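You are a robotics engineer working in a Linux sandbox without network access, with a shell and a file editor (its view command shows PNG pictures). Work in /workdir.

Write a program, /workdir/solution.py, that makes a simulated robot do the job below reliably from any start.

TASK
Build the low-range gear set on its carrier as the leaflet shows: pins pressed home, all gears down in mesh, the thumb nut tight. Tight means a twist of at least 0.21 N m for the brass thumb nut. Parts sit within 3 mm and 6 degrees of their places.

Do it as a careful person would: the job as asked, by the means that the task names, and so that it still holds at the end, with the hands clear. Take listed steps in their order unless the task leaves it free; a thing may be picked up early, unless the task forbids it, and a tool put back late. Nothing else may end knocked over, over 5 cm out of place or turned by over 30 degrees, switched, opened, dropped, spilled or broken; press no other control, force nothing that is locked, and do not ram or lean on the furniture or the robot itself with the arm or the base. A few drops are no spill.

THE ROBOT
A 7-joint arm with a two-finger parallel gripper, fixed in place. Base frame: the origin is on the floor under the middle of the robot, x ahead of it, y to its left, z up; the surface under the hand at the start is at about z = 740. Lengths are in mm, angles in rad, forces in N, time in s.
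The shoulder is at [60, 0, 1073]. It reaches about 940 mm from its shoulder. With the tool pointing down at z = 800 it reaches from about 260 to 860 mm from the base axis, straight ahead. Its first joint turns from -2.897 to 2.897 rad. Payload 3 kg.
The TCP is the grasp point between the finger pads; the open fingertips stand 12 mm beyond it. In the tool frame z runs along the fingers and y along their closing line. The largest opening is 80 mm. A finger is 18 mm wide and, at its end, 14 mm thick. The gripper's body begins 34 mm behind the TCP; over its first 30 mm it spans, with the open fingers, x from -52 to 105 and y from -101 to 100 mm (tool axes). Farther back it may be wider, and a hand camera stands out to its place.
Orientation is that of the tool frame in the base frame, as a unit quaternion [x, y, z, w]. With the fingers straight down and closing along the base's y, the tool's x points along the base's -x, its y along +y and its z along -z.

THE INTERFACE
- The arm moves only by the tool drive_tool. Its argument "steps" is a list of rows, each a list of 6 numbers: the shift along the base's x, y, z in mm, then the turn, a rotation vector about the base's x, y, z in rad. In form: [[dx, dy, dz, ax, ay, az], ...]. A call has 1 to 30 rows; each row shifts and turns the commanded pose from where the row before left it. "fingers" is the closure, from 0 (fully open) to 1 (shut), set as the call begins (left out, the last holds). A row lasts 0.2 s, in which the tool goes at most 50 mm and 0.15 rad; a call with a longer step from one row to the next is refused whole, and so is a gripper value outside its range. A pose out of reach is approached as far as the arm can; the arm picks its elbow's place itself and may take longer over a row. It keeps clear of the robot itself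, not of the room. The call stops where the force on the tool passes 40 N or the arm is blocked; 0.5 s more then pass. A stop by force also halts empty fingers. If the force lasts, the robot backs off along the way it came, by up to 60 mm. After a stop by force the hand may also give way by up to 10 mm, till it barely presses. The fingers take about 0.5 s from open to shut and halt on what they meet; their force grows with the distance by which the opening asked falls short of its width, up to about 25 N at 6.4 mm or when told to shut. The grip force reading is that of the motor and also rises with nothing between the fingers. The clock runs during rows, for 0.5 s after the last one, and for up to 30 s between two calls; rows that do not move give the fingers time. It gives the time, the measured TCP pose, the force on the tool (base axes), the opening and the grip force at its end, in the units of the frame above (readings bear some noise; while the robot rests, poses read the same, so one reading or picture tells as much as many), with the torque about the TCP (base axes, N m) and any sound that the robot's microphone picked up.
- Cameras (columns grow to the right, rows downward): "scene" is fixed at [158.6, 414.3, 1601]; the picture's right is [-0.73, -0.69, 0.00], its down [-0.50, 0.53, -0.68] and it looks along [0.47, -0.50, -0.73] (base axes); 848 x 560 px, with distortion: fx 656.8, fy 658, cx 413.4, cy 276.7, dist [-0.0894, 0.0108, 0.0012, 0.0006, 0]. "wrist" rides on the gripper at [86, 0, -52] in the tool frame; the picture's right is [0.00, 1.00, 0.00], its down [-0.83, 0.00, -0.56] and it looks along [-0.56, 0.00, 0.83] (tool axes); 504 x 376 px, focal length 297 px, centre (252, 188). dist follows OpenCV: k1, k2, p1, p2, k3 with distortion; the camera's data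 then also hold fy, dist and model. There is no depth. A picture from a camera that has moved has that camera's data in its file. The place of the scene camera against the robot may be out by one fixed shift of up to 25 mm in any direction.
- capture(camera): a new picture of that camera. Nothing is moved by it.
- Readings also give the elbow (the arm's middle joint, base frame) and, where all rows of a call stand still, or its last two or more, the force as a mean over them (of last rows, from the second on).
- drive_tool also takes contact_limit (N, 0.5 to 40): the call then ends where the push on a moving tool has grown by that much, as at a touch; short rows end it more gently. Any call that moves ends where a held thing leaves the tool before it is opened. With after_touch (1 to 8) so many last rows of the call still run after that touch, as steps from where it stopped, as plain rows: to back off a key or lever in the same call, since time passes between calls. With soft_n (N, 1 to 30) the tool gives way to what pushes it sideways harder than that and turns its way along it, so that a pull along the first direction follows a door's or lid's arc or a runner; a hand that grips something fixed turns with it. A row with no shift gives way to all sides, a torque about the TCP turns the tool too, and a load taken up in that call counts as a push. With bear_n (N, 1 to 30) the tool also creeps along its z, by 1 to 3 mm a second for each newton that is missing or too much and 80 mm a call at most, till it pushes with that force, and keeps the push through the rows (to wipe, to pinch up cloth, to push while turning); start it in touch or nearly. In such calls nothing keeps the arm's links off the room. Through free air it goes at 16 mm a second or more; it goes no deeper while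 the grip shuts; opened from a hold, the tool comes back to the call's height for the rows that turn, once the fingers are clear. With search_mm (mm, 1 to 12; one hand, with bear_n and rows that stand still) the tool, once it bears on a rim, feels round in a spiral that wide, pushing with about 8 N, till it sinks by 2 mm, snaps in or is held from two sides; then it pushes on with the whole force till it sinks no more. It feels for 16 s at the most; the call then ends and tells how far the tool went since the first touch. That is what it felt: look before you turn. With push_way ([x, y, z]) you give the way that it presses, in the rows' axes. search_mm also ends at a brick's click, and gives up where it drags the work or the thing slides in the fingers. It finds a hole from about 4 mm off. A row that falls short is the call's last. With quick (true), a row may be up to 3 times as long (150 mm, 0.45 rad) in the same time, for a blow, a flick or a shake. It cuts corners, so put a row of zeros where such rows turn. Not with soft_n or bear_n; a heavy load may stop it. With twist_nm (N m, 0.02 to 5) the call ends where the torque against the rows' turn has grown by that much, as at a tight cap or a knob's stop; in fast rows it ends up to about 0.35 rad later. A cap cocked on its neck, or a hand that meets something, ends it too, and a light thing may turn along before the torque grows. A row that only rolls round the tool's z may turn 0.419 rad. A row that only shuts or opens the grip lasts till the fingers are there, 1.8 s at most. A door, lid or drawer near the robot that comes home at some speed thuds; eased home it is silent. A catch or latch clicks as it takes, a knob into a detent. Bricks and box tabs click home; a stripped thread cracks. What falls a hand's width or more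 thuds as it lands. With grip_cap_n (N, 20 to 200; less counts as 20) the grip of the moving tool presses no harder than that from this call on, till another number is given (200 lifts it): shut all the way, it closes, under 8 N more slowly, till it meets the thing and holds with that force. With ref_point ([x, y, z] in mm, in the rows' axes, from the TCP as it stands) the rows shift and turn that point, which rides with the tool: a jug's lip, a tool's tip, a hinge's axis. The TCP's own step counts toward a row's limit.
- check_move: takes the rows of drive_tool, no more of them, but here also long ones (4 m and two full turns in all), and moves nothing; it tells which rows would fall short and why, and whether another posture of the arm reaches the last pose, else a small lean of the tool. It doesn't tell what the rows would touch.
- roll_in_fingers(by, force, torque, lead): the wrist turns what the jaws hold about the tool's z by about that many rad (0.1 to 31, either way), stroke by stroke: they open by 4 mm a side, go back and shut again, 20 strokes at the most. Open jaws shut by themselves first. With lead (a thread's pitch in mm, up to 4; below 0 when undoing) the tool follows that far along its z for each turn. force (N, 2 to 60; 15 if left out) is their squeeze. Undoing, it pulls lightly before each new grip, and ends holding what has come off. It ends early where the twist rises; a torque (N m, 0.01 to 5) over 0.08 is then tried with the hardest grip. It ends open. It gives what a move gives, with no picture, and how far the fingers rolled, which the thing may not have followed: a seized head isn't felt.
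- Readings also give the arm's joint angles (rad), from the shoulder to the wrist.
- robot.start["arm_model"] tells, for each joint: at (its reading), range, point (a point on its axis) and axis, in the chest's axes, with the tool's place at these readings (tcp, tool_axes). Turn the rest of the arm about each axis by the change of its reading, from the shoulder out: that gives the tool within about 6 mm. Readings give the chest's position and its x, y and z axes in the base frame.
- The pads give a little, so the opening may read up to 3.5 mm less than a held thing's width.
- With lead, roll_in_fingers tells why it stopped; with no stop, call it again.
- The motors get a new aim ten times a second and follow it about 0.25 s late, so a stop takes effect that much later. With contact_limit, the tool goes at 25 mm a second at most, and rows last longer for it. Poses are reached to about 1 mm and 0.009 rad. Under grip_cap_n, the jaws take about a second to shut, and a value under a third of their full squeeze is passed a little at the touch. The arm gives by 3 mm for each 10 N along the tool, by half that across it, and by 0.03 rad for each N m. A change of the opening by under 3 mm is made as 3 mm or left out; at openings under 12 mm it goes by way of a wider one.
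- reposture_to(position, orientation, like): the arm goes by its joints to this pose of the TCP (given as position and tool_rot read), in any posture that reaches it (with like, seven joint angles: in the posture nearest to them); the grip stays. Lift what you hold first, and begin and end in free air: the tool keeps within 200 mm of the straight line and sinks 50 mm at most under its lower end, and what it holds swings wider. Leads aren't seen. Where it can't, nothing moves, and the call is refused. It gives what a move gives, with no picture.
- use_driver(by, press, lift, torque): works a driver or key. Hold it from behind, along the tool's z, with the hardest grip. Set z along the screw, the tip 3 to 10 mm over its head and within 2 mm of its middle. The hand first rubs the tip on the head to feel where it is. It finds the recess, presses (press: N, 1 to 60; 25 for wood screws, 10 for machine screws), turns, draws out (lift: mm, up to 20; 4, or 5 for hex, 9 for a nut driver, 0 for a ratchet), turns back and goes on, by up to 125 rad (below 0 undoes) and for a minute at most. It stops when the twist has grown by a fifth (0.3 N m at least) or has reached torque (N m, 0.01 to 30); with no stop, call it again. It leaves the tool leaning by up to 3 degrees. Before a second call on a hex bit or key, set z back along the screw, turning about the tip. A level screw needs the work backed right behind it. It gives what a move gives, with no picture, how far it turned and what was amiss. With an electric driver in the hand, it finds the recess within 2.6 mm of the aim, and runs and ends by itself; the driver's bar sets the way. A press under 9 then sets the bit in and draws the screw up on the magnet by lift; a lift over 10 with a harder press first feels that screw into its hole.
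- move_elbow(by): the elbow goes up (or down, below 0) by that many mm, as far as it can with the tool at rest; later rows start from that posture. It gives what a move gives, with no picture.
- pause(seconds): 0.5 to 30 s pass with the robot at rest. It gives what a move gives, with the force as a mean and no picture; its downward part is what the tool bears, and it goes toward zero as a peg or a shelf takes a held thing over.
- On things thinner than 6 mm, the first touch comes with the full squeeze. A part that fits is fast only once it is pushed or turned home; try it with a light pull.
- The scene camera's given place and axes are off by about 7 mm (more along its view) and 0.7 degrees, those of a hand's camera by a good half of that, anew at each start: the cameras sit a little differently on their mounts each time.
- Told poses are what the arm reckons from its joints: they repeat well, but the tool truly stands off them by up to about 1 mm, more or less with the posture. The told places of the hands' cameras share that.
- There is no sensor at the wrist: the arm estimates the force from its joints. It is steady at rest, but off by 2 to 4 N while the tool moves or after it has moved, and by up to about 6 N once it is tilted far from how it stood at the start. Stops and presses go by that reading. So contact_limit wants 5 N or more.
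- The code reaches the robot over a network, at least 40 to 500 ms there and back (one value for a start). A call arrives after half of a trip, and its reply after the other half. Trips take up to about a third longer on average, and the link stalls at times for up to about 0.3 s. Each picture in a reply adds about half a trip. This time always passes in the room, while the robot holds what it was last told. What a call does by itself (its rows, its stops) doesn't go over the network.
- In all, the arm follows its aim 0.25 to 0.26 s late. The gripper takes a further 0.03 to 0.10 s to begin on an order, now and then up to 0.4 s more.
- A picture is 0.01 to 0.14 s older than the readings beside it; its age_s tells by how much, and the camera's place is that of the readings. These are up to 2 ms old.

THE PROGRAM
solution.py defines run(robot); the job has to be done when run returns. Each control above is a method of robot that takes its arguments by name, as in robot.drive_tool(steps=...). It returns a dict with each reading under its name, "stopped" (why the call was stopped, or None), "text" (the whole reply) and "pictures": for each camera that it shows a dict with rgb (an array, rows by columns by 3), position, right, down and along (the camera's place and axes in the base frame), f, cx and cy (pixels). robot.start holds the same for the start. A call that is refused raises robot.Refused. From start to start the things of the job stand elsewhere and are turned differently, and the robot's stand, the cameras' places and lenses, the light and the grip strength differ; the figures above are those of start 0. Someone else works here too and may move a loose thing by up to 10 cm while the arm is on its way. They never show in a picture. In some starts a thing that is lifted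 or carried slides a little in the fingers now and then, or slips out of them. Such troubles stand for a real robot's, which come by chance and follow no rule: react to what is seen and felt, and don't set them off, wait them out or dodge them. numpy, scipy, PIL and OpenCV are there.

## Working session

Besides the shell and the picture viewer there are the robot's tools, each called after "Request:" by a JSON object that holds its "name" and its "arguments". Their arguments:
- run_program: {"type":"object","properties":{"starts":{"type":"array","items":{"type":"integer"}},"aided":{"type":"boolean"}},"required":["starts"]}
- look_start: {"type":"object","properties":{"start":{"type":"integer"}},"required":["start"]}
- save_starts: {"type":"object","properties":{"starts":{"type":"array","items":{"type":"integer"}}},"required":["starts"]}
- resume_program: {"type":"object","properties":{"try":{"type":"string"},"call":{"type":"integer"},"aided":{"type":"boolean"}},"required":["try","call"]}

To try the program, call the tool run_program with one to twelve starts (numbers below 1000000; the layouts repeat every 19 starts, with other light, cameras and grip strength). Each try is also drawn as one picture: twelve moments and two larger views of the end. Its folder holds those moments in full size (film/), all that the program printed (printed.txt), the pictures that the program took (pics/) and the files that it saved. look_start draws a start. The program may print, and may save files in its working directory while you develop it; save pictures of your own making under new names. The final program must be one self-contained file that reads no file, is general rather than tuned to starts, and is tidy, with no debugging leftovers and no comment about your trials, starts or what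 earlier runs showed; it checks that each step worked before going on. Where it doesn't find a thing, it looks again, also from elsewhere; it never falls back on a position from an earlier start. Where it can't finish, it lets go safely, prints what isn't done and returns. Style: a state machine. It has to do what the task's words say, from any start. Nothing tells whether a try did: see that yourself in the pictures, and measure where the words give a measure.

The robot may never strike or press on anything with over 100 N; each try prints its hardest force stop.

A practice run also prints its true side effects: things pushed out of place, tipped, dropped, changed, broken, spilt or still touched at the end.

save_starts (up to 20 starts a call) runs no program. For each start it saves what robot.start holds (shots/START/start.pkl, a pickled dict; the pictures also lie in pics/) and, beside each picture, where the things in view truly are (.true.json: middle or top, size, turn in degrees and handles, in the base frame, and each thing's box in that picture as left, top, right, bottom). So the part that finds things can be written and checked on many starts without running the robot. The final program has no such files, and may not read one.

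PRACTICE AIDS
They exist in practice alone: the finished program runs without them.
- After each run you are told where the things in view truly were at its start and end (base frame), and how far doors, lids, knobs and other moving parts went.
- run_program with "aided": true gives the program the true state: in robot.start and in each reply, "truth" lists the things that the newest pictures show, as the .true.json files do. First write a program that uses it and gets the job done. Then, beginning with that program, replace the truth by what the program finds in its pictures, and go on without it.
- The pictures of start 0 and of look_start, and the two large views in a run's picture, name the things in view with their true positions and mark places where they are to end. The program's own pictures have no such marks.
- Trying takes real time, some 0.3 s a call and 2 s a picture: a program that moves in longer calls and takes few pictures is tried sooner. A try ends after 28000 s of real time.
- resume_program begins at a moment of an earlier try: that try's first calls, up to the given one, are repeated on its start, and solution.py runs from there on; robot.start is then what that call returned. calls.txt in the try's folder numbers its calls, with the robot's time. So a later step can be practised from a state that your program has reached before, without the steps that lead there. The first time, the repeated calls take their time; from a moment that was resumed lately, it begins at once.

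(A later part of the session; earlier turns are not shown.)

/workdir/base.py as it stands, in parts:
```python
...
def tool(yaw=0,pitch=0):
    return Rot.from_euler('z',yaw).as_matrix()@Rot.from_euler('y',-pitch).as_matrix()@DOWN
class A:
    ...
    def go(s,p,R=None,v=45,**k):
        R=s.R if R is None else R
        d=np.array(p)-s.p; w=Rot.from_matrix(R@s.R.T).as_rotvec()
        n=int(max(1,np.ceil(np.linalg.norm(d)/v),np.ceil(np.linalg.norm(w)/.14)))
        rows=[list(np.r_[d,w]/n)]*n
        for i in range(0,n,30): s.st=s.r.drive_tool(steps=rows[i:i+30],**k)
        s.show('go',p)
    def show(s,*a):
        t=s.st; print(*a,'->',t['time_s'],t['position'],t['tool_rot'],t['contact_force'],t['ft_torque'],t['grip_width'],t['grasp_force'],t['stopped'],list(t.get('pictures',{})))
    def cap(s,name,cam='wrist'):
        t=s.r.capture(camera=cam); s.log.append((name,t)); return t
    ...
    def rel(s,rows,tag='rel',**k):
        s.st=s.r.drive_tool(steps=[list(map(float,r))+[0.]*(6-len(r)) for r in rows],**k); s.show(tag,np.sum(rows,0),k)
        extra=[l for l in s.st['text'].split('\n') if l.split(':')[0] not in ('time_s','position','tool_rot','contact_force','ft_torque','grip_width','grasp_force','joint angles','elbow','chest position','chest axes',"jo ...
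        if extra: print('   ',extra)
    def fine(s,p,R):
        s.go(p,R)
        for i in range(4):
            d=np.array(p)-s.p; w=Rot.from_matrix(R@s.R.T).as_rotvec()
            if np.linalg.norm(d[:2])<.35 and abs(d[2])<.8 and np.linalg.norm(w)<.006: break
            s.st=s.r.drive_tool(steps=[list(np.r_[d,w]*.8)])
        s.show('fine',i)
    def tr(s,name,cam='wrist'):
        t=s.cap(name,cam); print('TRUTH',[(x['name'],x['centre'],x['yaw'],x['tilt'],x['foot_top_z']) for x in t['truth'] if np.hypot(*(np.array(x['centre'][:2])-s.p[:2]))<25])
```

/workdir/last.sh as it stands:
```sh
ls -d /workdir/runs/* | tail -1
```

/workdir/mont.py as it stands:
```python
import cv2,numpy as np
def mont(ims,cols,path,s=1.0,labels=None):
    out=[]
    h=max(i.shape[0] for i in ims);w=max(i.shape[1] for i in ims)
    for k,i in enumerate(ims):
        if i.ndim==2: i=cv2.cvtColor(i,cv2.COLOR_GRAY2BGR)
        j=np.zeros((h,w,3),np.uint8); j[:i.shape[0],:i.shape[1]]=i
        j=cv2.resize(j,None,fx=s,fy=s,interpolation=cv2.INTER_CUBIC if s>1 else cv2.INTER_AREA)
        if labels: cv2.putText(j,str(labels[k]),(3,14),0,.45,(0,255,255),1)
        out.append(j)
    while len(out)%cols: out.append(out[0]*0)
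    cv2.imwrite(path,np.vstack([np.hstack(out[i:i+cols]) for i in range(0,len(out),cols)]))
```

View /workdir/v/a.png

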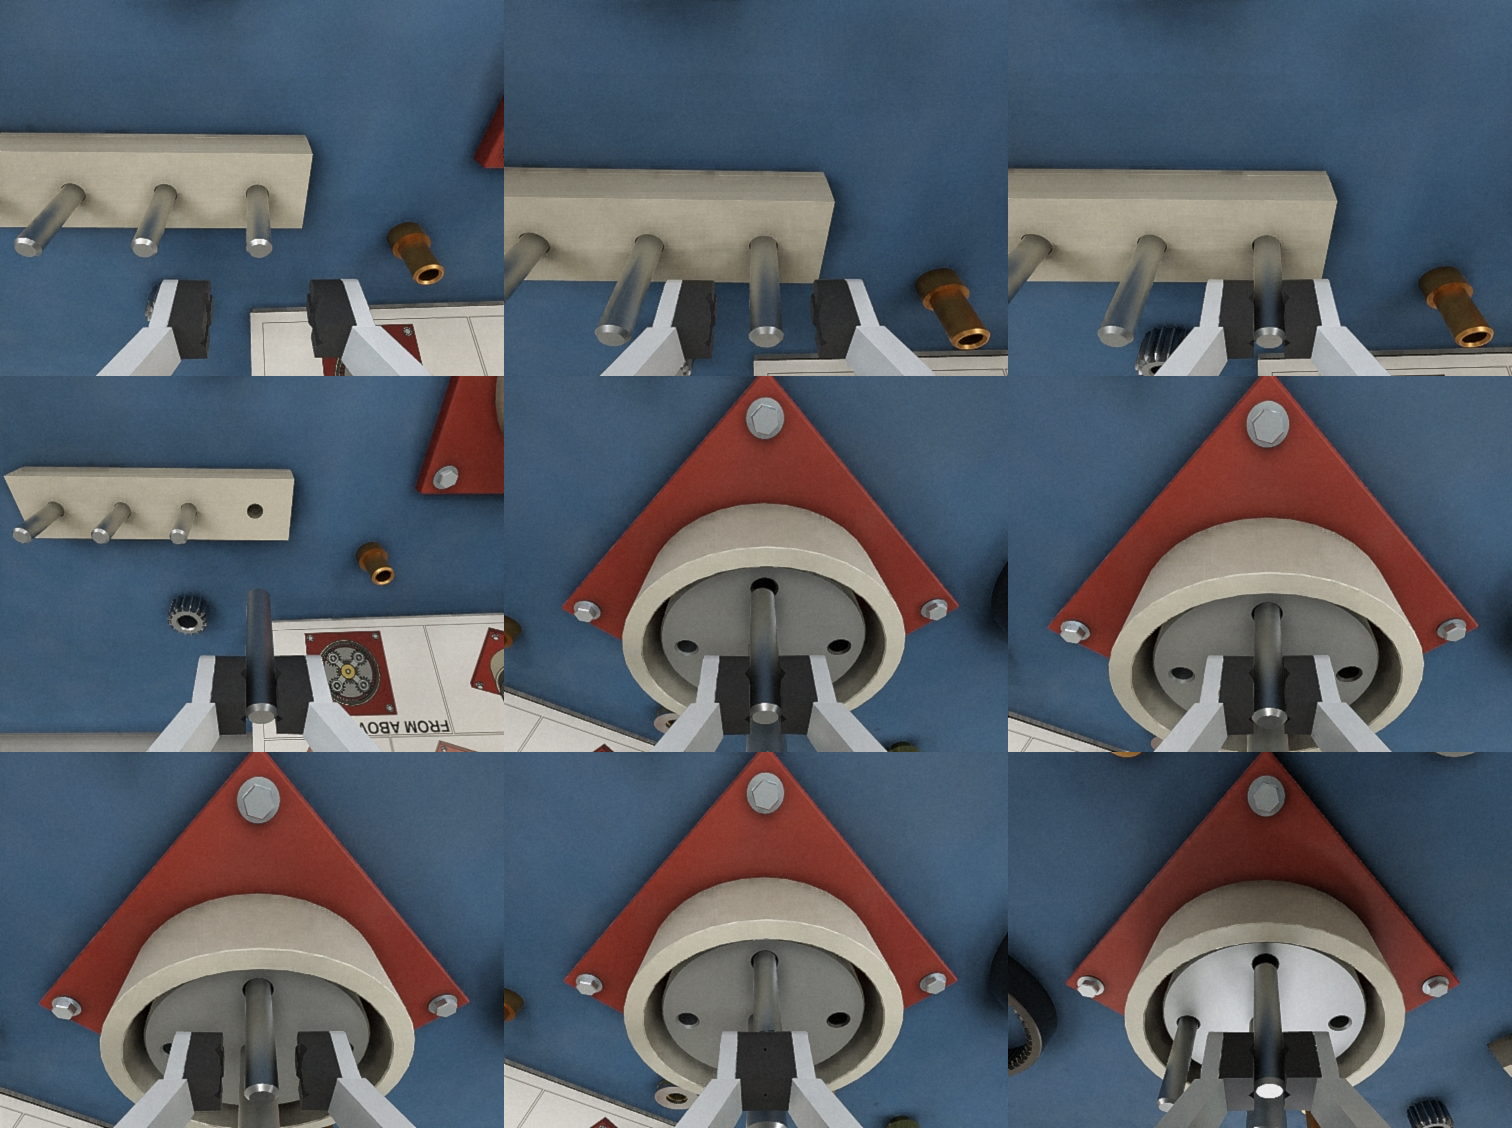

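```bash
cd /workdir; python3 - <<'E'
s=open('base.py').read()
s=s.replace("s.show('go',p)","s.st['stopped'] and s.show('go',p)").replace("s.show('fine',i)","pass")
s=s.replace("t['time_s'],t['position'],t['tool_rot'],t['contact_force'],t['ft_torque'],t['grip_width'],t['grasp_force'],t['stopped'],list(t.get('pictures',{}))","t['position'],t['contact_force'],t['ft_torque'],t['grip_width'],(t['stopped'] or '')[11:60]")
s=s.replace("not in ('time_s',","not in ('mean force','time_s',").replace("if extra:","extra=[e for e in extra if not e.startswith('stopped')]\n        if extra:")
s=s.replace("<25])","<25 and 'pin' not in x['name']])")
open('base.py','w').write(s)
E
cat base.py > solution.py; cat >> solution.py <<'E'
def pick(a,p,z,op,yaw=0):
    a.go([*a.p[:2],900]); a.go([*p,900],tool(yaw),fingers=1-op/80); a.fine([*p,z+35],tool(yaw))
    a.fine([*p,z],tool(yaw)); a.rel([[0,0,0]],fingers=1); a.rel([[0,0,10]]*3); a.tr('lift'); a.go([*p,900])
def run(robot):
    a=A(robot)
    C=np.array([559.86,-130.65])
    yaws=np.radians([45,-45,-135,135])
    for p,yaw in zip([(613,-1),(381,-489),(700,-235),(485,-271)],yaws):
        H=C-40*np.array([np.cos(yaw+.004),np.sin(yaw+.004)])
        pick(a,p,767,40)
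        a.go([*H,900],tool(yaw)); a.fine([*H,854],tool(yaw)); a.tr('over')
        a.rel([[0,0,-4]]*13,contact_limit=8); a.tr('in');a.rel([[0,0,0]],fingers=.7); a.rel([[0,0,30]]*2); a.tr('after')
    pick(a,(709,-84),753.5,60)
    a.go([*C,900],tool(0)); a.fine([*C,870],tool(0)); a.tr('over')
    a.rel([[0,0,-4]]*20,contact_limit=8); a.tr('in');a.cap('s','scene');a.rel([[0,0,0]],fingers=.4); a.rel([[0,0,30]]*2); a.tr('after')
    pick(a,(836,193),756,75)
    a.go([700,193,900]);a.go([*C,900],tool(0)); a.fine([*C,873],tool(0)); a.tr('over')
    a.rel([[0,0,-4]]*20,contact_limit=8); a.tr('in');a.rel([[0,0,0]],fingers=.25); a.rel([[0,0,30]]*2); a.tr('after')
    for p,yaw in zip([(551,-362),(758,-387),(517,-435),(590,-524)],yaws):
        H=C-40*np.array([np.cos(yaw+.004),np.sin(yaw+.004)])
        pick(a,p,756,56)
        a.go([650,-387,900]);a.go([*H,900],tool(yaw)); a.fine([*H,843],tool(yaw)); a.tr('over')
        a.rel([[0,0,-4]]*11,contact_limit=8); a.tr('in')
        if a.p[2]>808:
            a.rel([[0,0,0,0,0,.05]]*4+[[0,0,0,0,0,-.05]]*8,bear_n=6); a.tr('in2')
        a.rel([[0,0,0]],fingers=.45); a.rel([[0,0,30]]*2); a.tr('after')
    pickle.dump(a.log,open('log.pkl','wb'))
    print(' '*3000)
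E
```

```text
(no output)
```

Request:
{"name": "resume_program", "arguments": {"try": "runs/004_start0", "call": 133, "aided": true}}

```text
start 0: the program ran to its end; ended at 409 s after 264 calls; force stops 1, the hardest at 40 N; side effects: none; picture: runs/005_start0/film.png
truly, at the start (base frame, mm): bronze bush middle [613.0, -1.0, 756.0], turned -48.0 degrees; planet gear middle [551.0, -362.0, 750.0], turned -82.0 degrees; bronze bush middle [381.0, -489.0, 756.0], turned -157.0 degrees; planet gear middle [758.0, -387.0, 750.0], turned 75.0 degrees; bronze bush middle [700.0, -235.0, 756.0], turned -68.0 degrees; planet gear middle [517.0, -435.0, 750.0], turned -171.0 degrees; bronze bush middle [485.0, -271.0, 756.0], turned -154.0 degrees; planet gear middle [590.0, -524.0, 750.0], turned -164.0 degrees; thrust bearing middle [709.0, -84.0, 745.0], turned 118.0 degrees; sun gear middle [836.0, 193.0, 750.0], turned -79.0 degrees; ring gear middle [398.0, 2.0, 750.0], turned 122.0 degrees; carrier cross middle [599.0, 235.0, 752.0], turned 126.0 degrees; planet pin middle [654.0, -329.0, 770.0], turned -91.0 degrees; planet pin middle [653.0, -373.0, 770.0], turned -91.0 degrees; planet pin middle [652.0, -417.0, 770.0], turned -91.0 degrees; planet pin middle [652.0, -461.0, 770.0], turned -91.0 degrees
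truly, at the end (base frame, mm): bronze bush middle [532.0, -159.0, 796.0], turned -12.0 degrees; planet gear middle [531.0, -159.0, 800.0], turned -34.0 degrees; bronze bush middle [407.0, -397.0, 756.0], turned -158.0 degrees; planet gear middle [532.0, -101.0, 790.0], turned 31.0 degrees; bronze bush middle [589.0, -102.0, 796.0], turned 157.0 degrees; planet gear middle [589.0, -102.0, 800.0], turned 55.0 degrees; bronze bush middle [589.0, -158.0, 796.0], turned -18.0 degrees; planet gear middle [588.0, -158.0, 800.0], turned -28.0 degrees; sun gear middle [560.0, -130.0, 800.0], turned -76.0 degrees; ring gear middle [398.0, 2.0, 750.0], turned 122.0 degrees; carrier cross middle [599.0, 235.0, 752.0], turned 126.0 degrees; planet pin middle [532.0, -158.0, 796.0], turned -46.0 degrees; planet pin middle [532.0, -102.0, 796.0], turned -136.0 degrees; planet pin middle [588.0, -102.0, 796.0], turned 139.0 degrees; planet pin middle [588.0, -158.0, 796.0], turned 45.0 degrees; brass thumb nut middle [601.0, 117.0, 748.0], turned -175.0 degrees
```

```bash
cd /workdir; cat $(sh last.sh)/printed.txt | cut -c1-230; python3 -c "
from mont import *; import pickle
L=pickle.load(open('$(sh last.sh)/log.pkl','rb'))
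L=[(n,t) for n,t in L if 'wrist' in t['pictures']]
I=[t['pictures']['wrist']['rgb'][100:,60:-60,::-1] for n,t in L]
mont(I[:4]+I[16:28]+I[-4:],4,'v/a.png',1.)
"
```

```text
rel [0 0 0] {'fingers': 1} -> [613.1, -1.6, 766.3] [0.2, 0.8, -0.4] [0.04, 0.0, 0.1] 15.3 
rel [ 0  0 30] {} -> [612.8, -1.7, 796.9] [0.5, 0.4, -0.3] [-0.1, 0.09, 0.06] 15.3 
TRUTH [('bronze bush', [613.0, -1.0, 786.0], -48.0, 0, [770.0, 802.0])]
TRUTH [('bronze bush', [532.0, -159.0, 844.0], -3.0, 0, [828.0, 860.0])]
rel [  0   0 -52] {'contact_limit': 8} -> [531.5, -158.4, 846.9] [0.6, 0.7, -1.1] [0.0, 0.11, 0.02] 15.3 row 4: the force on the tool changed by as much a
TRUTH [('bronze bush', [532.0, -159.0, 836.0], -2.0, 0, [820.0, 853.0])]
rel [0 0 0] {'fingers': 0.7} -> [531.6, -158.5, 846.6] [0.9, 0.5, -0.8] [0.03, 0.11, 0.03] 24.4 
rel [ 0  0 60] {} -> [531.7, -158.5, 906.3] [0.3, 0.4, -0.4] [0.11, 0.02, -0.14] 24.4 
TRUTH [('bronze bush', [532.0, -158.0, 796.0], -13.0, 0, [780.0, 812.0])]
rel [0 0 0] {'fingers': 1} -> [381.7, -488.8, 767.5] [0.3, -0.3, 0.1] [0.08, 0.02, -0.03] 0.0 
rel [ 0  0 30] {} -> [381.1, -489.3, 797.3] [-0.1, -1.1, -0.4] [0.38, -0.02, -0.15] 0.0 
TRUTH []
TRUTH []
rel [  0   0 -52] {'contact_limit': 8} -> [531.6, -102.1, 834.2] [-1.2, 0.2, 2.2] [0.1, 0.04, 0.15] 0.0 row 7: the force on the tool changed by as much a
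TRUTH []
rel [0 0 0] {'fingers': 0.7} -> [531.6, -102.1, 834.1] [-0.4, 0.1, 0.2] [0.07, -0.01, 0.14] 23.9 
rel [ 0  0 60] {} -> [531.5, -102.4, 894.9] [-0.2, 0.1, 0.5] [0.07, -0.13, -0.08] 23.9 
TRUTH []
rel [0 0 0] {'fingers': 1} -> [700.3, -234.8, 766.9] [0.2, 0.4, -0.1] [0.11, 0.01, -0.05] 15.3 
rel [ 0  0 30] {} -> [700.1, -234.5, 797.2] [-0.2, 0.3, -1.8] [0.08, -0.07, -0.03] 15.3 
TRUTH [('bronze bush', [700.0, -234.0, 786.0], -67.0, 0, [770.0, 802.0])]
TRUTH [('bronze bush', [589.0, -102.0, 843.0], 158.0, 1, [826.0, 859.0])]
rel [  0   0 -52] {'contact_limit': 8} -> [587.9, -102.3, 807.4] [-1.4, 0.8, 1.0] [0.08, -0.19, -0.06] 15.3 row 13: the force on the tool changed by as much 
    ['heard: pop']
TRUTH [('bronze bush', [589.0, -101.0, 796.0], 158.0, 1, [780.0, 812.0])]
rel [0 0 0] {'fingers': 0.7} -> [587.8, -102.3, 807.4] [-1.1, 1.0, 0.4] [0.08, -0.18, -0.04] 24.4 
rel [ 0  0 60] {} -> [587.9, -101.6, 867.3] [-0.3, -0.4, 0.0] [0.12, 0.07, 0.03] 24.4 
TRUTH [('bronze bush', [589.0, -102.0, 796.0], 158.0, 0, [780.0, 812.0])]
rel [0 0 0] {'fingers': 1} -> [485.2, -270.9, 766.7] [0.0, -0.1, -0.9] [0.05, 0.04, 0.13] 15.3 
rel [ 0  0 30] {} -> [485.0, -270.8, 796.7] [0.5, -0.2, -1.4] [0.16, 0.02, -0.05] 15.3 
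TRUTH [('bronze bush', [485.0, -271.0, 786.0], -154.0, 0, [770.0, 802.0])]
TRUTH [('bronze bush', [590.0, -159.0, 843.0], -19.0, 1, [827.0, 860.0])]
rel [  0   0 -52] {'contact_limit': 8} -> [588.4, -158.9, 806.9] [-0.6, -0.6, 0.1] [0.13, -0.17, 0.0] 15.3 row 13: the force on the tool changed by as much 
    ['heard: pop']
TRUTH [('bronze bush', [589.0, -159.0, 796.0], -18.0, 2, [780.0, 813.0])]
rel [0 0 0] {'fingers': 0.7} -> [588.5, -158.8, 806.9] [-0.6, -0.6, -0.1] [0.12, -0.18, 0.0] 24.4 
rel [ 0  0 60] {} -> [587.7, -158.9, 866.6] [-0.6, 0.5, -0.8] [0.23, -0.15, -0.04] 24.4 
TRUTH [('bronze bush', [589.0, -158.0, 796.0], -18.0, 0, [780.0, 812.0])]
rel [0 0 0] {'fingers': 1} -> [709.0, -84.0, 753.1] [0.7, 1.0, 0.0] [0.09, -0.05, -0.01] 37.2 
rel [ 0  0 30] {} -> [709.0, -83.8, 783.3] [0.3, -0.1, -1.6] [0.18, 0.06, -0.04] 37.2 
TRUTH [('thrust bearing', [708.0, -83.0, 775.0], 118.0, 0, [770.0, 780.0])]
TRUTH [('thrust bearing', [560.0, -130.0, 862.0], 118.0, 0, [856.0, 867.0])]
rel [  0   0 -80] {'contact_limit': 8} -> [560.6, -130.5, 817.9] [-0.1, 1.2, -0.3] [0.01, -0.06, 0.16] 37.2 row 16: the force on the tool changed by as much 
TRUTH [('thrust bearing', [560.0, -130.0, 810.0], 118.0, 0, [805.0, 815.0])]
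rel [0 0 0] {'fingers': 0.4} -> [560.3, -129.8, 818.2] [0.0, 0.9, -0.3] [-0.01, -0.07, 0.12] 48.3 
rel [ 0  0 60] {} -> [559.8, -129.4, 877.7] [-0.7, 0.8, -1.1] [0.07, -0.02, -0.01] 48.3 
TRUTH [('thrust bearing', [560.0, -130.0, 785.0], 119.0, 0, [780.0, 790.0])]
rel [0 0 0] {'fingers': 1} -> [835.0, 192.4, 755.5] [-0.5, 0.6, -0.4] [0.13, 0.09, 0.0] 51.9 
rel [ 0  0 30] {} -> [835.1, 192.4, 786.0] [-0.1, 0.9, -3.6] [0.05, -0.1, -0.17] 51.9 
TRUTH [('sun gear', [836.0, 193.0, 781.0], -79.0, 0, [771.0, 791.0])]
TRUTH [('thrust bearing', [560.0, -130.0, 785.0], 119.0, 0, [780.0, 790.0]), ('sun gear', [561.0, -131.0, 867.0], -78.0, 0, [857.0, 877.0])]
rel [  0   0 -80] {'contact_limit': 8} -> [558.4, -130.4, 817.8] [-3.6, 3.2, 0.1] [0.06, -0.05, 0.02] 51.9 row 16: the force on the tool changed by as much 
TRUTH [('thrust bearing', [560.0, -130.0, 785.0], 119.0, 0, [780.0, 790.0]), ('sun gear', [560.0, -130.0, 812.0], -78.0, 2, [801.0, 823.0])]
rel [0 0 0] {'fingers': 0.25} -> [558.5, -130.5, 818.0] [-0.6, 0.4, -0.1] [0.1, -0.07, -0.01] 59.8 
rel [ 0  0 60] {} -> [559.1, -131.2, 877.8] [-0.8, 0.8, -0.4] [0.07, -0.12, -0.21] 59.8 
TRUTH [('thrust bearing', [560.0, -130.0, 785.0], 119.0, 0, [780.0, 790.0]), ('sun gear', [560.0, -130.0, 800.0], -79.0, 0, [790.0, 810.0])]
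rel [0 0 0] {'fingers': 1} -> [550.9, -361.9, 755.8] [-0.3, 0.0, -1.1] [0.09, 0.0, 0.0] 35.1 
rel [ 0  0 30] {} -> [551.1, -361.9, 786.0] [-0.8, 0.1, -1.1] [0.1, 0.01, -0.11] 35.1 
TRUTH [('planet gear', [550.0, -362.0, 780.0], -82.0, 0, [770.0, 790.0])]
TRUTH [('bronze bush', [532.0, -158.0, 796.0], -13.0, 0, [780.0, 812.0]), ('planet gear', [531.0, -160.0, 837.0], -37.0, 0, [827.0, 847.0])]
rel [  0   0 -44] {'contact_limit': 8} -> [531.6, -159.3, 806.8] [1.2, 1.1, -0.7] [0.15, 0.02, -0.12] 35.1 row 11: the force on the tool changed by as much 
    ['heard: pop']
TRUTH [('bronze bush', [531.0, -159.0, 796.0], -12.0, 1, [780.0, 812.0]), ('planet gear', [531.0, -160.0, 801.0], -37.0, 1, [790.0, 811.0])]
rel [0 0 0] {'fingers': 0.45} -> [530.9, -158.7, 807.1] [0.6, 0.6, 0.1] [0.14, 0.04, -0.14] 44.1 
rel [ 0  0 60] {} -> [530.6, -158.4, 866.5] [-0.2, -0.6, -0.7] [0.17, -0.02, -0.01] 44.1 
TRUTH [('bronze bush', [532.0, -159.0, 796.0], -12.0, 0, [780.0, 812.0]), ('planet gear', [532.0, -159.0, 800.0], -37.0, 0, [790.0, 810.0])]
rel [0 0 0] {'fingers': 1} -> [757.8, -387.5, 755.8] [0.0, 1.2, 1.4] [-0.05, 0.06, 0.01] 35.1 
rel [ 0  0 30] {} -> [757.5, -387.0, 785.4] [-0.4, -0.7, -1.7] [0.03, -0.1, -0.03] 35.1 
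TRUTH [('planet gear', [758.0, -387.0, 780.0], 75.0, 0, [770.0, 790.0])]
TRUTH [('planet gear', [532.0, -102.0, 837.0], 30.0, 1, [826.0, 847.0])]
rel [  0   0 -44] {'contact_limit': 8} -> [531.7, -102.8, 807.0] [-0.5, 1.1, -1.1] [0.05, -0.1, 0.0] 35.1 row 11: the force on the tool passed its limit at
    ['stops so far: 1, the hardest at 40 N']
TRUTH [('planet gear', [532.0, -102.0, 801.0], 30.0, 1, [790.0, 811.0])]
rel [0 0 0] {'fingers': 0.45} -> [531.7, -102.8, 807.0] [-0.4, 1.0, -0.3] [0.05, -0.11, 0.0] 44.1 
    ['stops so far: 1, the hardest at 40 N']
rel [ 0  0 60] {} -> [531.2, -102.2, 867.4] [-0.9, 1.7, 0.6] [-0.04, -0.1, -0.06] 44.1 
    ['stops so far: 1, the hardest at 40 N']
TRUTH [('planet gear', [532.0, -101.0, 790.0], 31.0, 0, [780.0, 800.0])]
rel [0 0 0] {'fingers': 1} -> [517.3, -435.5, 755.7] [0.1, 0.4, -0.5] [-0.02, 0.04, 0.07] 35.1 
    ['stops so far: 1, the hardest at 40 N']
rel [ 0  0 30] {} -> [517.1, -435.0, 785.5] [-0.1, 1.1, -2.6] [-0.02, -0.01, -0.04] 35.1 
    ['stops so far: 1, the hardest at 40 N']
TRUTH [('planet gear', [517.0, -435.0, 780.0], -171.0, 0, [770.0, 790.0])]
TRUTH [('bronze bush', [589.0, -102.0, 796.0], 158.0, 0, [780.0, 812.0]), ('planet gear', [589.0, -100.0, 837.0], 55.0, 1, [827.0, 848.0])]
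rel [  0   0 -44] {'contact_limit': 8} -> [587.7, -102.8, 807.4] [-1.9, 0.0, 1.2] [-0.17, 0.17, -0.04] 35.1 row 11: the force on the tool changed by as much 
    ['stops so far: 1, the hardest at 40 N']
TRUTH [('bronze bush', [589.0, -101.0, 796.0], 157.0, 1, [780.0, 812.0]), ('planet gear', [589.0, -101.0, 801.0], 54.0, 1, [791.0, 812.0])]
rel [0 0 0] {'fingers': 0.45} -> [588.0, -102.1, 807.4] [-0.4, 0.1, -0.1] [-0.03, 0.02, -0.05] 44.1 
    ['stops so far: 1, the hardest at 40 N']
rel [ 0  0 60] {} -> [587.5, -101.8, 867.1] [-0.4, 0.8, -0.7] [-0.01, 0.08, -0.02] 44.1 
    ['stops so far: 1, the hardest at 40 N']
TRUTH [('bronze bush', [589.0, -102.0, 796.0], 157.0, 0, [780.0, 812.0]), ('planet gear', [588.0, -102.0, 800.0], 55.0, 0, [790.0, 810.0])]
rel [0 0 0] {'fingers': 1} -> [589.8, -523.6, 756.6] [-0.3, 0.3, -0.6] [0.09, -0.13, 0.07] 35.3 
    ['stops so far: 1, the hardest at 40 N']
rel [ 0  0 30] {} -> [589.3, -523.9, 785.7] [-0.5, 0.7, -1.4] [0.06, -0.15, -0.09] 35.3 
    ['stops so far: 1, the hardest at 40 N']
TRUTH [('planet gear', [591.0, -524.0, 780.0], -164.0, 0, [769.0, 790.0])]
TRUTH [('bronze bush', [589.0, -158.0, 796.0], -18.0, 0, [780.0, 812.0]), ('planet gear', [589.0, -158.0, 837.0], -28.0, 0, [827.0, 847.0])]
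rel [  0   0 -44] {'contact_limit': 8} -> [588.2, -158.5, 806.9] [0.3, 1.1, 2.7] [-0.01, 0.1, 0.05] 35.3 row 11: the force on the tool changed by as much 
    ['stops so far: 1, the hardest at 40 N']
TRUTH [('bronze bush', [589.0, -158.0, 796.0], -18.0, 0, [780.0, 812.0]), ('planet gear', [588.0, -158.0, 800.0], -28.0, 0, [790.0, 810.0])]
rel [0 0 0] {'fingers': 0.45} -> [588.2, -158.5, 806.9] [0.7, 1.3, 1.1] [-0.08, 0.05, 0.04] 44.1 
    ['stops so far: 1, the hardest at 40 N']
rel [ 0  0 60] {} -> [587.8, -158.6, 866.3] [-0.4, 0.3, -1.0] [0.19, 0.04, -0.15] 44.1 
    ['stops so far: 1, the hardest at 40 N']
TRUTH [('bronze bush', [589.0, -158.0, 796.0], -18.0, 0, [780.0, 812.0]), ('planet gear', [588.0, -158.0, 800.0], -28.0, 0, [790.0, 810.0])]
                                                                                                                                                                                                                                      
```

View /workdir/v/a.png

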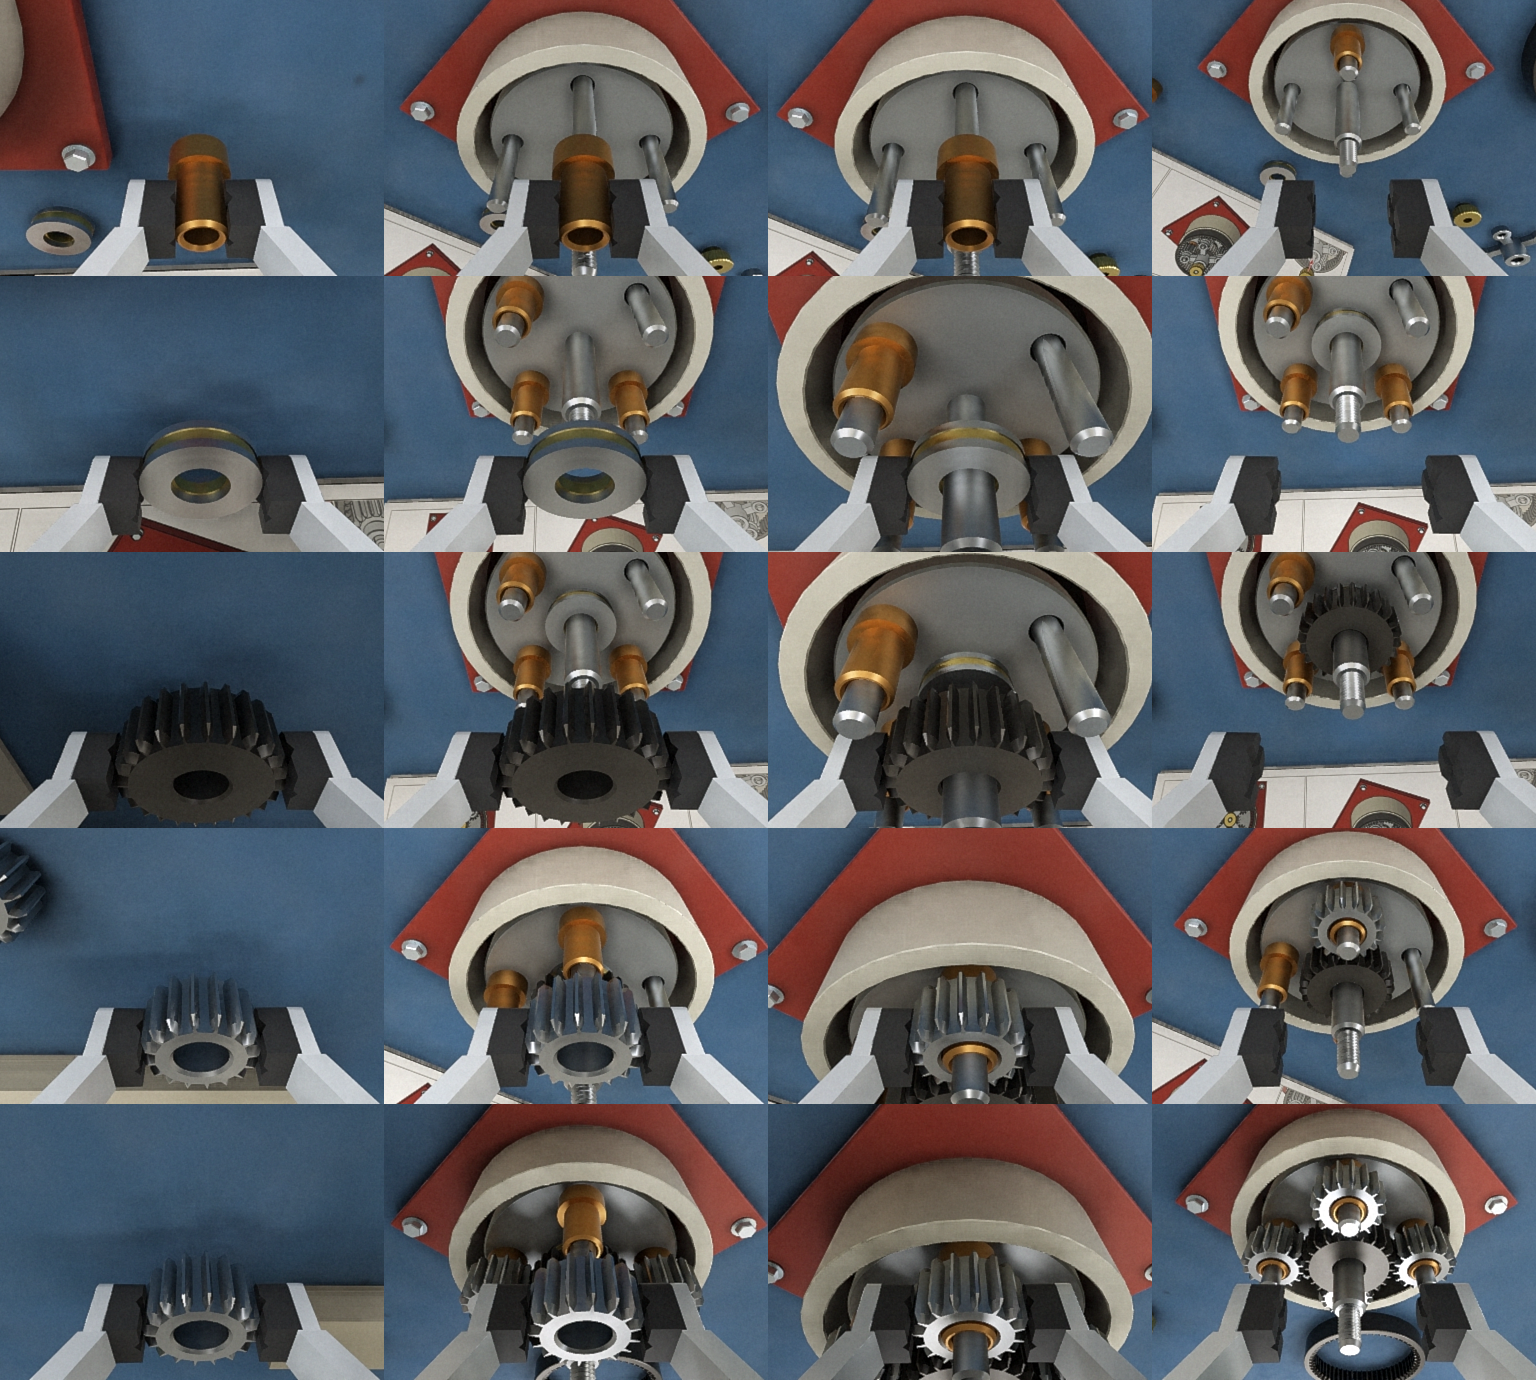

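```bash
cd /workdir; sed -i "s/not e.startswith('stopped')/not e.startswith('stop')/" base.py; tail -2 runs/005_start0/calls.txt
cat base.py > solution.py; cat >> solution.py <<'E'
def pick(a,p,z,op,yaw=0):
    a.go([*a.p[:2],900]); a.go([*p,900],tool(yaw),fingers=1-op/80); a.fine([*p,z+35],tool(yaw))
    a.fine([*p,z],tool(yaw)); a.rel([[0,0,0]],fingers=1); a.rel([[0,0,10]]*3); a.tr('lift'); a.go([*p,900])
def run(robot):
    a=A(robot)
    def tr(n,cam='wrist'):
        t=a.cap(n,cam); print('TRUTH',[(x['name'],x['centre'],x['yaw'],x['tilt'],x['foot_top_z']) for x in t['truth'] if a.want in x['name']])
    a.tr=tr
    C=np.array([559.86,-130.65])
    a.want='ring gear'
    a.go([*C,900],tool(0)); a.tr('top')
    pick(a,(398,2+59.5),756,30)
    H=C+[0,59.5]
    a.go([*H,900],tool(0)); a.fine([*H,835],tool(0)); a.tr('over')
    a.rel([[0,0,-4]]*9,contact_limit=8); a.tr('in')
    if a.p[2]>808:
        a.rel([[0,0,0,0,0,.02]]*4+[[0,0,0,0,0,-.02]]*8+[[0,0,0,0,0,.02]]*4,bear_n=6,ref_point=[0,-59.5,0]); a.tr('in2')
    a.rel([[0,0,0]],fingers=.75); a.rel([[0,0,30]]*3); a.tr('after')
    a.want='cross'
    pick(a,(599,235),760,55,np.radians(36))
    a.go([*C,900],tool(0)); a.fine([*C,877],tool(0)); a.tr('over')
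    a.rel([[0,0,-4]]*13,contact_limit=8); a.tr('in');a.rel([[0,0,0]],fingers=.4); a.rel([[0,0,30]]*2); a.tr('after')
    a.want='nut'
    pick(a,(601.5,117),753.5,55)
    a.go([*C,900],tool(0)); a.fine([*C,871],tool(0)); a.tr('over')
    a.rel([[0,0,-2]]*13,contact_limit=6); a.tr('in')
    for i in range(5):
        a.st=robot.roll_in_fingers(by=20,lead=2,torque=.35); print(a.st['text'].replace('\n',' | ')); a.tr('roll')
    a.rel([[0,0,30]]*2); a.tr('after')
    pickle.dump(a.log,open('log.pkl','wb'))
    print(' '*3000)
E
```

```text
396 408.5 s drive_tool
397 408.5 s capture
```

Request:
{"name": "resume_program", "arguments": {"try": "runs/005_start0", "call": 396, "aided": true}}

```text
start 0: the program ran to its end; ended at 704 s after 83 calls; force stops 2, the hardest at 40 N; side effects: none; picture: runs/006_start0/film.png
truly, at the start (base frame, mm): bronze bush middle [613.0, -1.0, 756.0], turned -48.0 degrees; planet gear middle [551.0, -362.0, 750.0], turned -82.0 degrees; bronze bush middle [381.0, -489.0, 756.0], turned -157.0 degrees; planet gear middle [758.0, -387.0, 750.0], turned 75.0 degrees; bronze bush middle [700.0, -235.0, 756.0], turned -68.0 degrees; planet gear middle [517.0, -435.0, 750.0], turned -171.0 degrees; bronze bush middle [485.0, -271.0, 756.0], turned -154.0 degrees; planet gear middle [590.0, -524.0, 750.0], turned -164.0 degrees; thrust bearing middle [709.0, -84.0, 745.0], turned 118.0 degrees; sun gear middle [836.0, 193.0, 750.0], turned -79.0 degrees; ring gear middle [398.0, 2.0, 750.0], turned 122.0 degrees; carrier cross middle [599.0, 235.0, 752.0], turned 126.0 degrees; planet pin middle [654.0, -329.0, 770.0], turned -91.0 degrees; planet pin middle [653.0, -373.0, 770.0], turned -91.0 degrees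; planet pin middle [652.0, -417.0, 770.0], turned -91.0 degrees; planet pin middle [652.0, -461.0, 770.0], turned -91.0 degrees
truly, at the end (base frame, mm): bronze bush middle [532.0, -158.0, 796.0], turned -13.0 degrees; planet gear middle [532.0, -159.0, 800.0], turned -35.0 degrees; bronze bush middle [407.0, -397.0, 756.0], turned -158.0 degrees; planet gear middle [532.0, -103.0, 790.0], turned 33.0 degrees; bronze bush middle [588.0, -102.0, 796.0], turned 153.0 degrees; planet gear middle [588.0, -103.0, 800.0], turned 51.0 degrees; planet gear middle [588.0, -159.0, 800.0], turned -39.0 degrees; sun gear middle [560.0, -130.0, 800.0], turned -73.0 degrees; ring gear middle [560.0, -132.0, 800.0], turned 121.0 degrees; carrier cross middle [560.0, -130.0, 824.0], turned 90.0 degrees; planet pin middle [532.0, -158.0, 796.0], turned -48.0 degrees; planet pin middle [532.0, -102.0, 796.0], turned -136.0 degrees; planet pin middle [588.0, -102.0, 796.0], turned 143.0 degrees; planet pin middle [588.0, -158.0, 796.0], turned 42.0 degrees; brass thumb nut middle [560.0, -130.0, 844.0], turned 152.0 degrees; leaflet middle [862.0, -119.0, 873.0], turned -88.0 degrees
```

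```bash
cd /workdir; cat $(sh last.sh)/printed.txt | sed 's/joint angles.*chest axes[^|]*|//' | cut -c1-600; python3 -c "
from mont import *; import pickle
L=pickle.load(open('$(sh last.sh)/log.pkl','rb'))
L=[(n,t) for n,t in L if 'wrist' in t['pictures']]
I=[t['pictures']['wrist']['rgb'][40:,:,::-1] for n,t in L]
mont(I[:14]+I[-2:],4,'v/a.png',.8)
"
```

```text
TRUTH [('ring gear', [398.0, 2.0, 750.0], 122.0, 0, [740.0, 760.0])]
rel [0 0 0] {'fingers': 1} -> [397.8, 61.4, 756.4] [0.9, 1.1, -0.5] [0.13, 0.13, -0.02] 10.9 
rel [ 0  0 30] {} -> [397.5, 61.4, 786.7] [-0.1, -0.3, -4.6] [0.34, 0.02, -0.15] 10.9 
TRUTH [('ring gear', [397.0, 2.0, 780.0], 122.0, 0, [769.0, 790.0])]
TRUTH [('ring gear', [560.0, -130.0, 828.0], 122.0, 1, [816.0, 840.0])]
rel [  0   0 -36] {'contact_limit': 8} -> [559.6, -70.8, 817.4] [0.9, 0.8, -3.6] [0.25, 0.08, -0.01] 11.1 row 7: the force on the tool changed by as much a
TRUTH [('ring gear', [559.0, -130.0, 810.0], 122.0, 1, [799.0, 822.0])]
rel [ 0.0000000e+00  0.0000000e+00  0.0000000e+00  0.0000000e+00
  0.0000000e+00 -6.9388939e-18] {'bear_n': 6, 'ref_point': [0, -59.5, 0]} -> [562.7, -71.1, 817.9] [-0.6, 1.6, -3.6] [0.26, -0.15, 0.01] 11.1 row 13: the force on the tool passed its limit at
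TRUTH [('ring gear', [559.0, -130.0, 810.0], 119.0, 1, [798.0, 822.0])]
rel [0 0 0] {'fingers': 0.75} -> [562.8, -70.8, 817.7] [0.6, 1.9, -0.1] [0.01, 0.03, -0.04] 20.2 
rel [ 0  0 90] {} -> [562.5, -71.2, 908.2] [0.4, 0.9, -0.8] [0.03, 0.02, -0.06] 20.2 
TRUTH [('ring gear', [560.0, -132.0, 800.0], 121.0, 0, [790.0, 810.0])]
rel [0 0 0] {'fingers': 1} -> [598.9, 235.0, 759.5] [-0.7, 1.1, -0.2] [-0.06, -0.21, -0.01] 31.7 
rel [ 0  0 30] {} -> [599.0, 234.8, 789.5] [-1.2, 0.7, -1.1] [0.04, -0.06, 0.06] 31.7 
TRUTH [('carrier cross', [599.0, 235.0, 782.0], 126.0, 0, [770.0, 795.0])]
TRUTH [('carrier cross', [560.0, -131.0, 870.0], 91.0, 0, [858.0, 882.0])]
rel [  0   0 -52] {'contact_limit': 8} -> [560.6, -130.6, 831.3] [-0.8, 1.0, 1.4] [0.01, -0.05, -0.01] 31.7 row 13: the force on the tool changed by as much 
TRUTH [('carrier cross', [560.0, -130.0, 824.0], 91.0, 0, [812.0, 836.0])]
rel [0 0 0] {'fingers': 0.4} -> [560.6, -130.6, 831.3] [-0.4, 1.0, 0.8] [-0.02, -0.02, 0.0] 47.7 
rel [ 0  0 60] {} -> [559.3, -131.2, 890.4] [-0.1, 1.3, -1.7] [-0.03, 0.11, -0.05] 47.7 
TRUTH [('carrier cross', [560.0, -130.0, 824.0], 91.0, 0, [812.0, 836.0])]
rel [0 0 0] {'fingers': 1} -> [601.8, 116.7, 753.1] [-0.7, 0.8, 0.4] [-0.03, -0.13, -0.05] 31.5 
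rel [ 0  0 30] {} -> [601.5, 116.8, 783.4] [-0.3, 1.2, -2.4] [-0.04, 0.0, -0.06] 31.5 
TRUTH [('brass thumb nut', [600.0, 117.0, 779.0], -175.0, 0, [770.0, 787.0])]
TRUTH [('brass thumb nut', [559.0, -130.0, 866.0], -175.0, 0, [857.0, 875.0])]
rel [  0   0 -26] {'contact_limit': 6} -> [560.9, -130.5, 858.5] [0.4, 1.1, 1.1] [0.02, 0.11, 0.04] 31.5 row 8: the force on the tool changed by as much a
TRUTH [('brass thumb nut', [560.0, -130.0, 853.0], -174.0, 0, [845.0, 862.0])]
time_s: 541.0 | position: [559.5, -130.6, 855.6] | tool_rot: [0.967, 0.255, 0.001, 0.0] | contact_force: [0.2, 1.0, 0.1] | mean force: [0.08, 1.02, 0.2] | ft_torque: [0.02, 0.1, -0.01] | grip_width: 48.3 | grasp_force: 0.1 |  stops so far: 2, the hardest at 40 N | fingers rolled: 18.326 | strokes: 7
TRUTH [('brass thumb nut', [560.0, -130.0, 849.0], -139.0, 0, [841.0, 858.0])]
time_s: 600.6 | position: [559.4, -130.6, 853.2] | tool_rot: [0.969, 0.245, -0.002, 0.005] | contact_force: [0.3, 1.8, -0.2] | mean force: [-0.02, 1.59, -0.22] | ft_torque: [-0.04, -0.11, 0.04] | grip_width: 48.3 | grasp_force: 0.2 |  stops so far: 2, the hardest at 40 N | fingers rolled: 15.708 | strokes: 6
TRUTH [('brass thumb nut', [560.0, -130.0, 845.0], 40.0, 0, [837.0, 854.0])]
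time_s: 635.5 | position: [559.7, -130.6, 852.9] | tool_rot: [0.292, 0.956, -0.003, 0.003] | contact_force: [0.0, 0.4, -0.3] | mean force: [0.05, 0.38, -0.34] | ft_torque: [0.06, -0.08, -0.12] | grip_width: 48.1 | grasp_force: 0.0 |  stops so far: 2, the hardest at 40 N | fingers rolled: 4.224 | strokes: 4 | stopped: the twist at the wrist rose to the torque asked for
TRUTH []
time_s: 677.4 | position: [559.2, -130.6, 856.9] | tool_rot: [0.921, 0.39, -0.001, 0.0] | contact_force: [-0.2, 1.1, -0.4] | mean force: [-0.07, 0.98, -0.25] | ft_torque: [-0.01, 0.04, -0.01] | grip_width: 48.1 | grasp_force: 0.1 |  stops so far: 2, the hardest at 40 N | fingers rolled: 8.029 | strokes: 5 | stopped: the twist at the wrist rose to the torque asked for
TRUTH [('brass thumb nut', [560.0, -130.0, 844.0], 152.0, 0, [836.0, 853.0])]
time_s: 703.1 | position: [559.0, -129.9, 857.7] | tool_rot: [0.182, 0.983, -0.001, 0.001] | contact_force: [0.3, 0.8, -0.5] | mean force: [0.27, 0.83, -0.5] | ft_torque: [-0.02, 0.03, 0.07] | grip_width: 48.3 | grasp_force: 0.1 |  stops so far: 2, the hardest at 40 N | fingers rolled: 1.344 | strokes: 3 | stopped: the twist at the wrist rose to the torque asked for
TRUTH []
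rel [ 0  0 60] {} -> [558.7, -129.8, 917.8] [1.2, 0.7, -1.0] [-0.02, 0.02, -0.04] 48.3 
TRUTH []
                                                                                                                                                                                                                                                                                                                                                                                                                                                                                                                                                                                                                        
```

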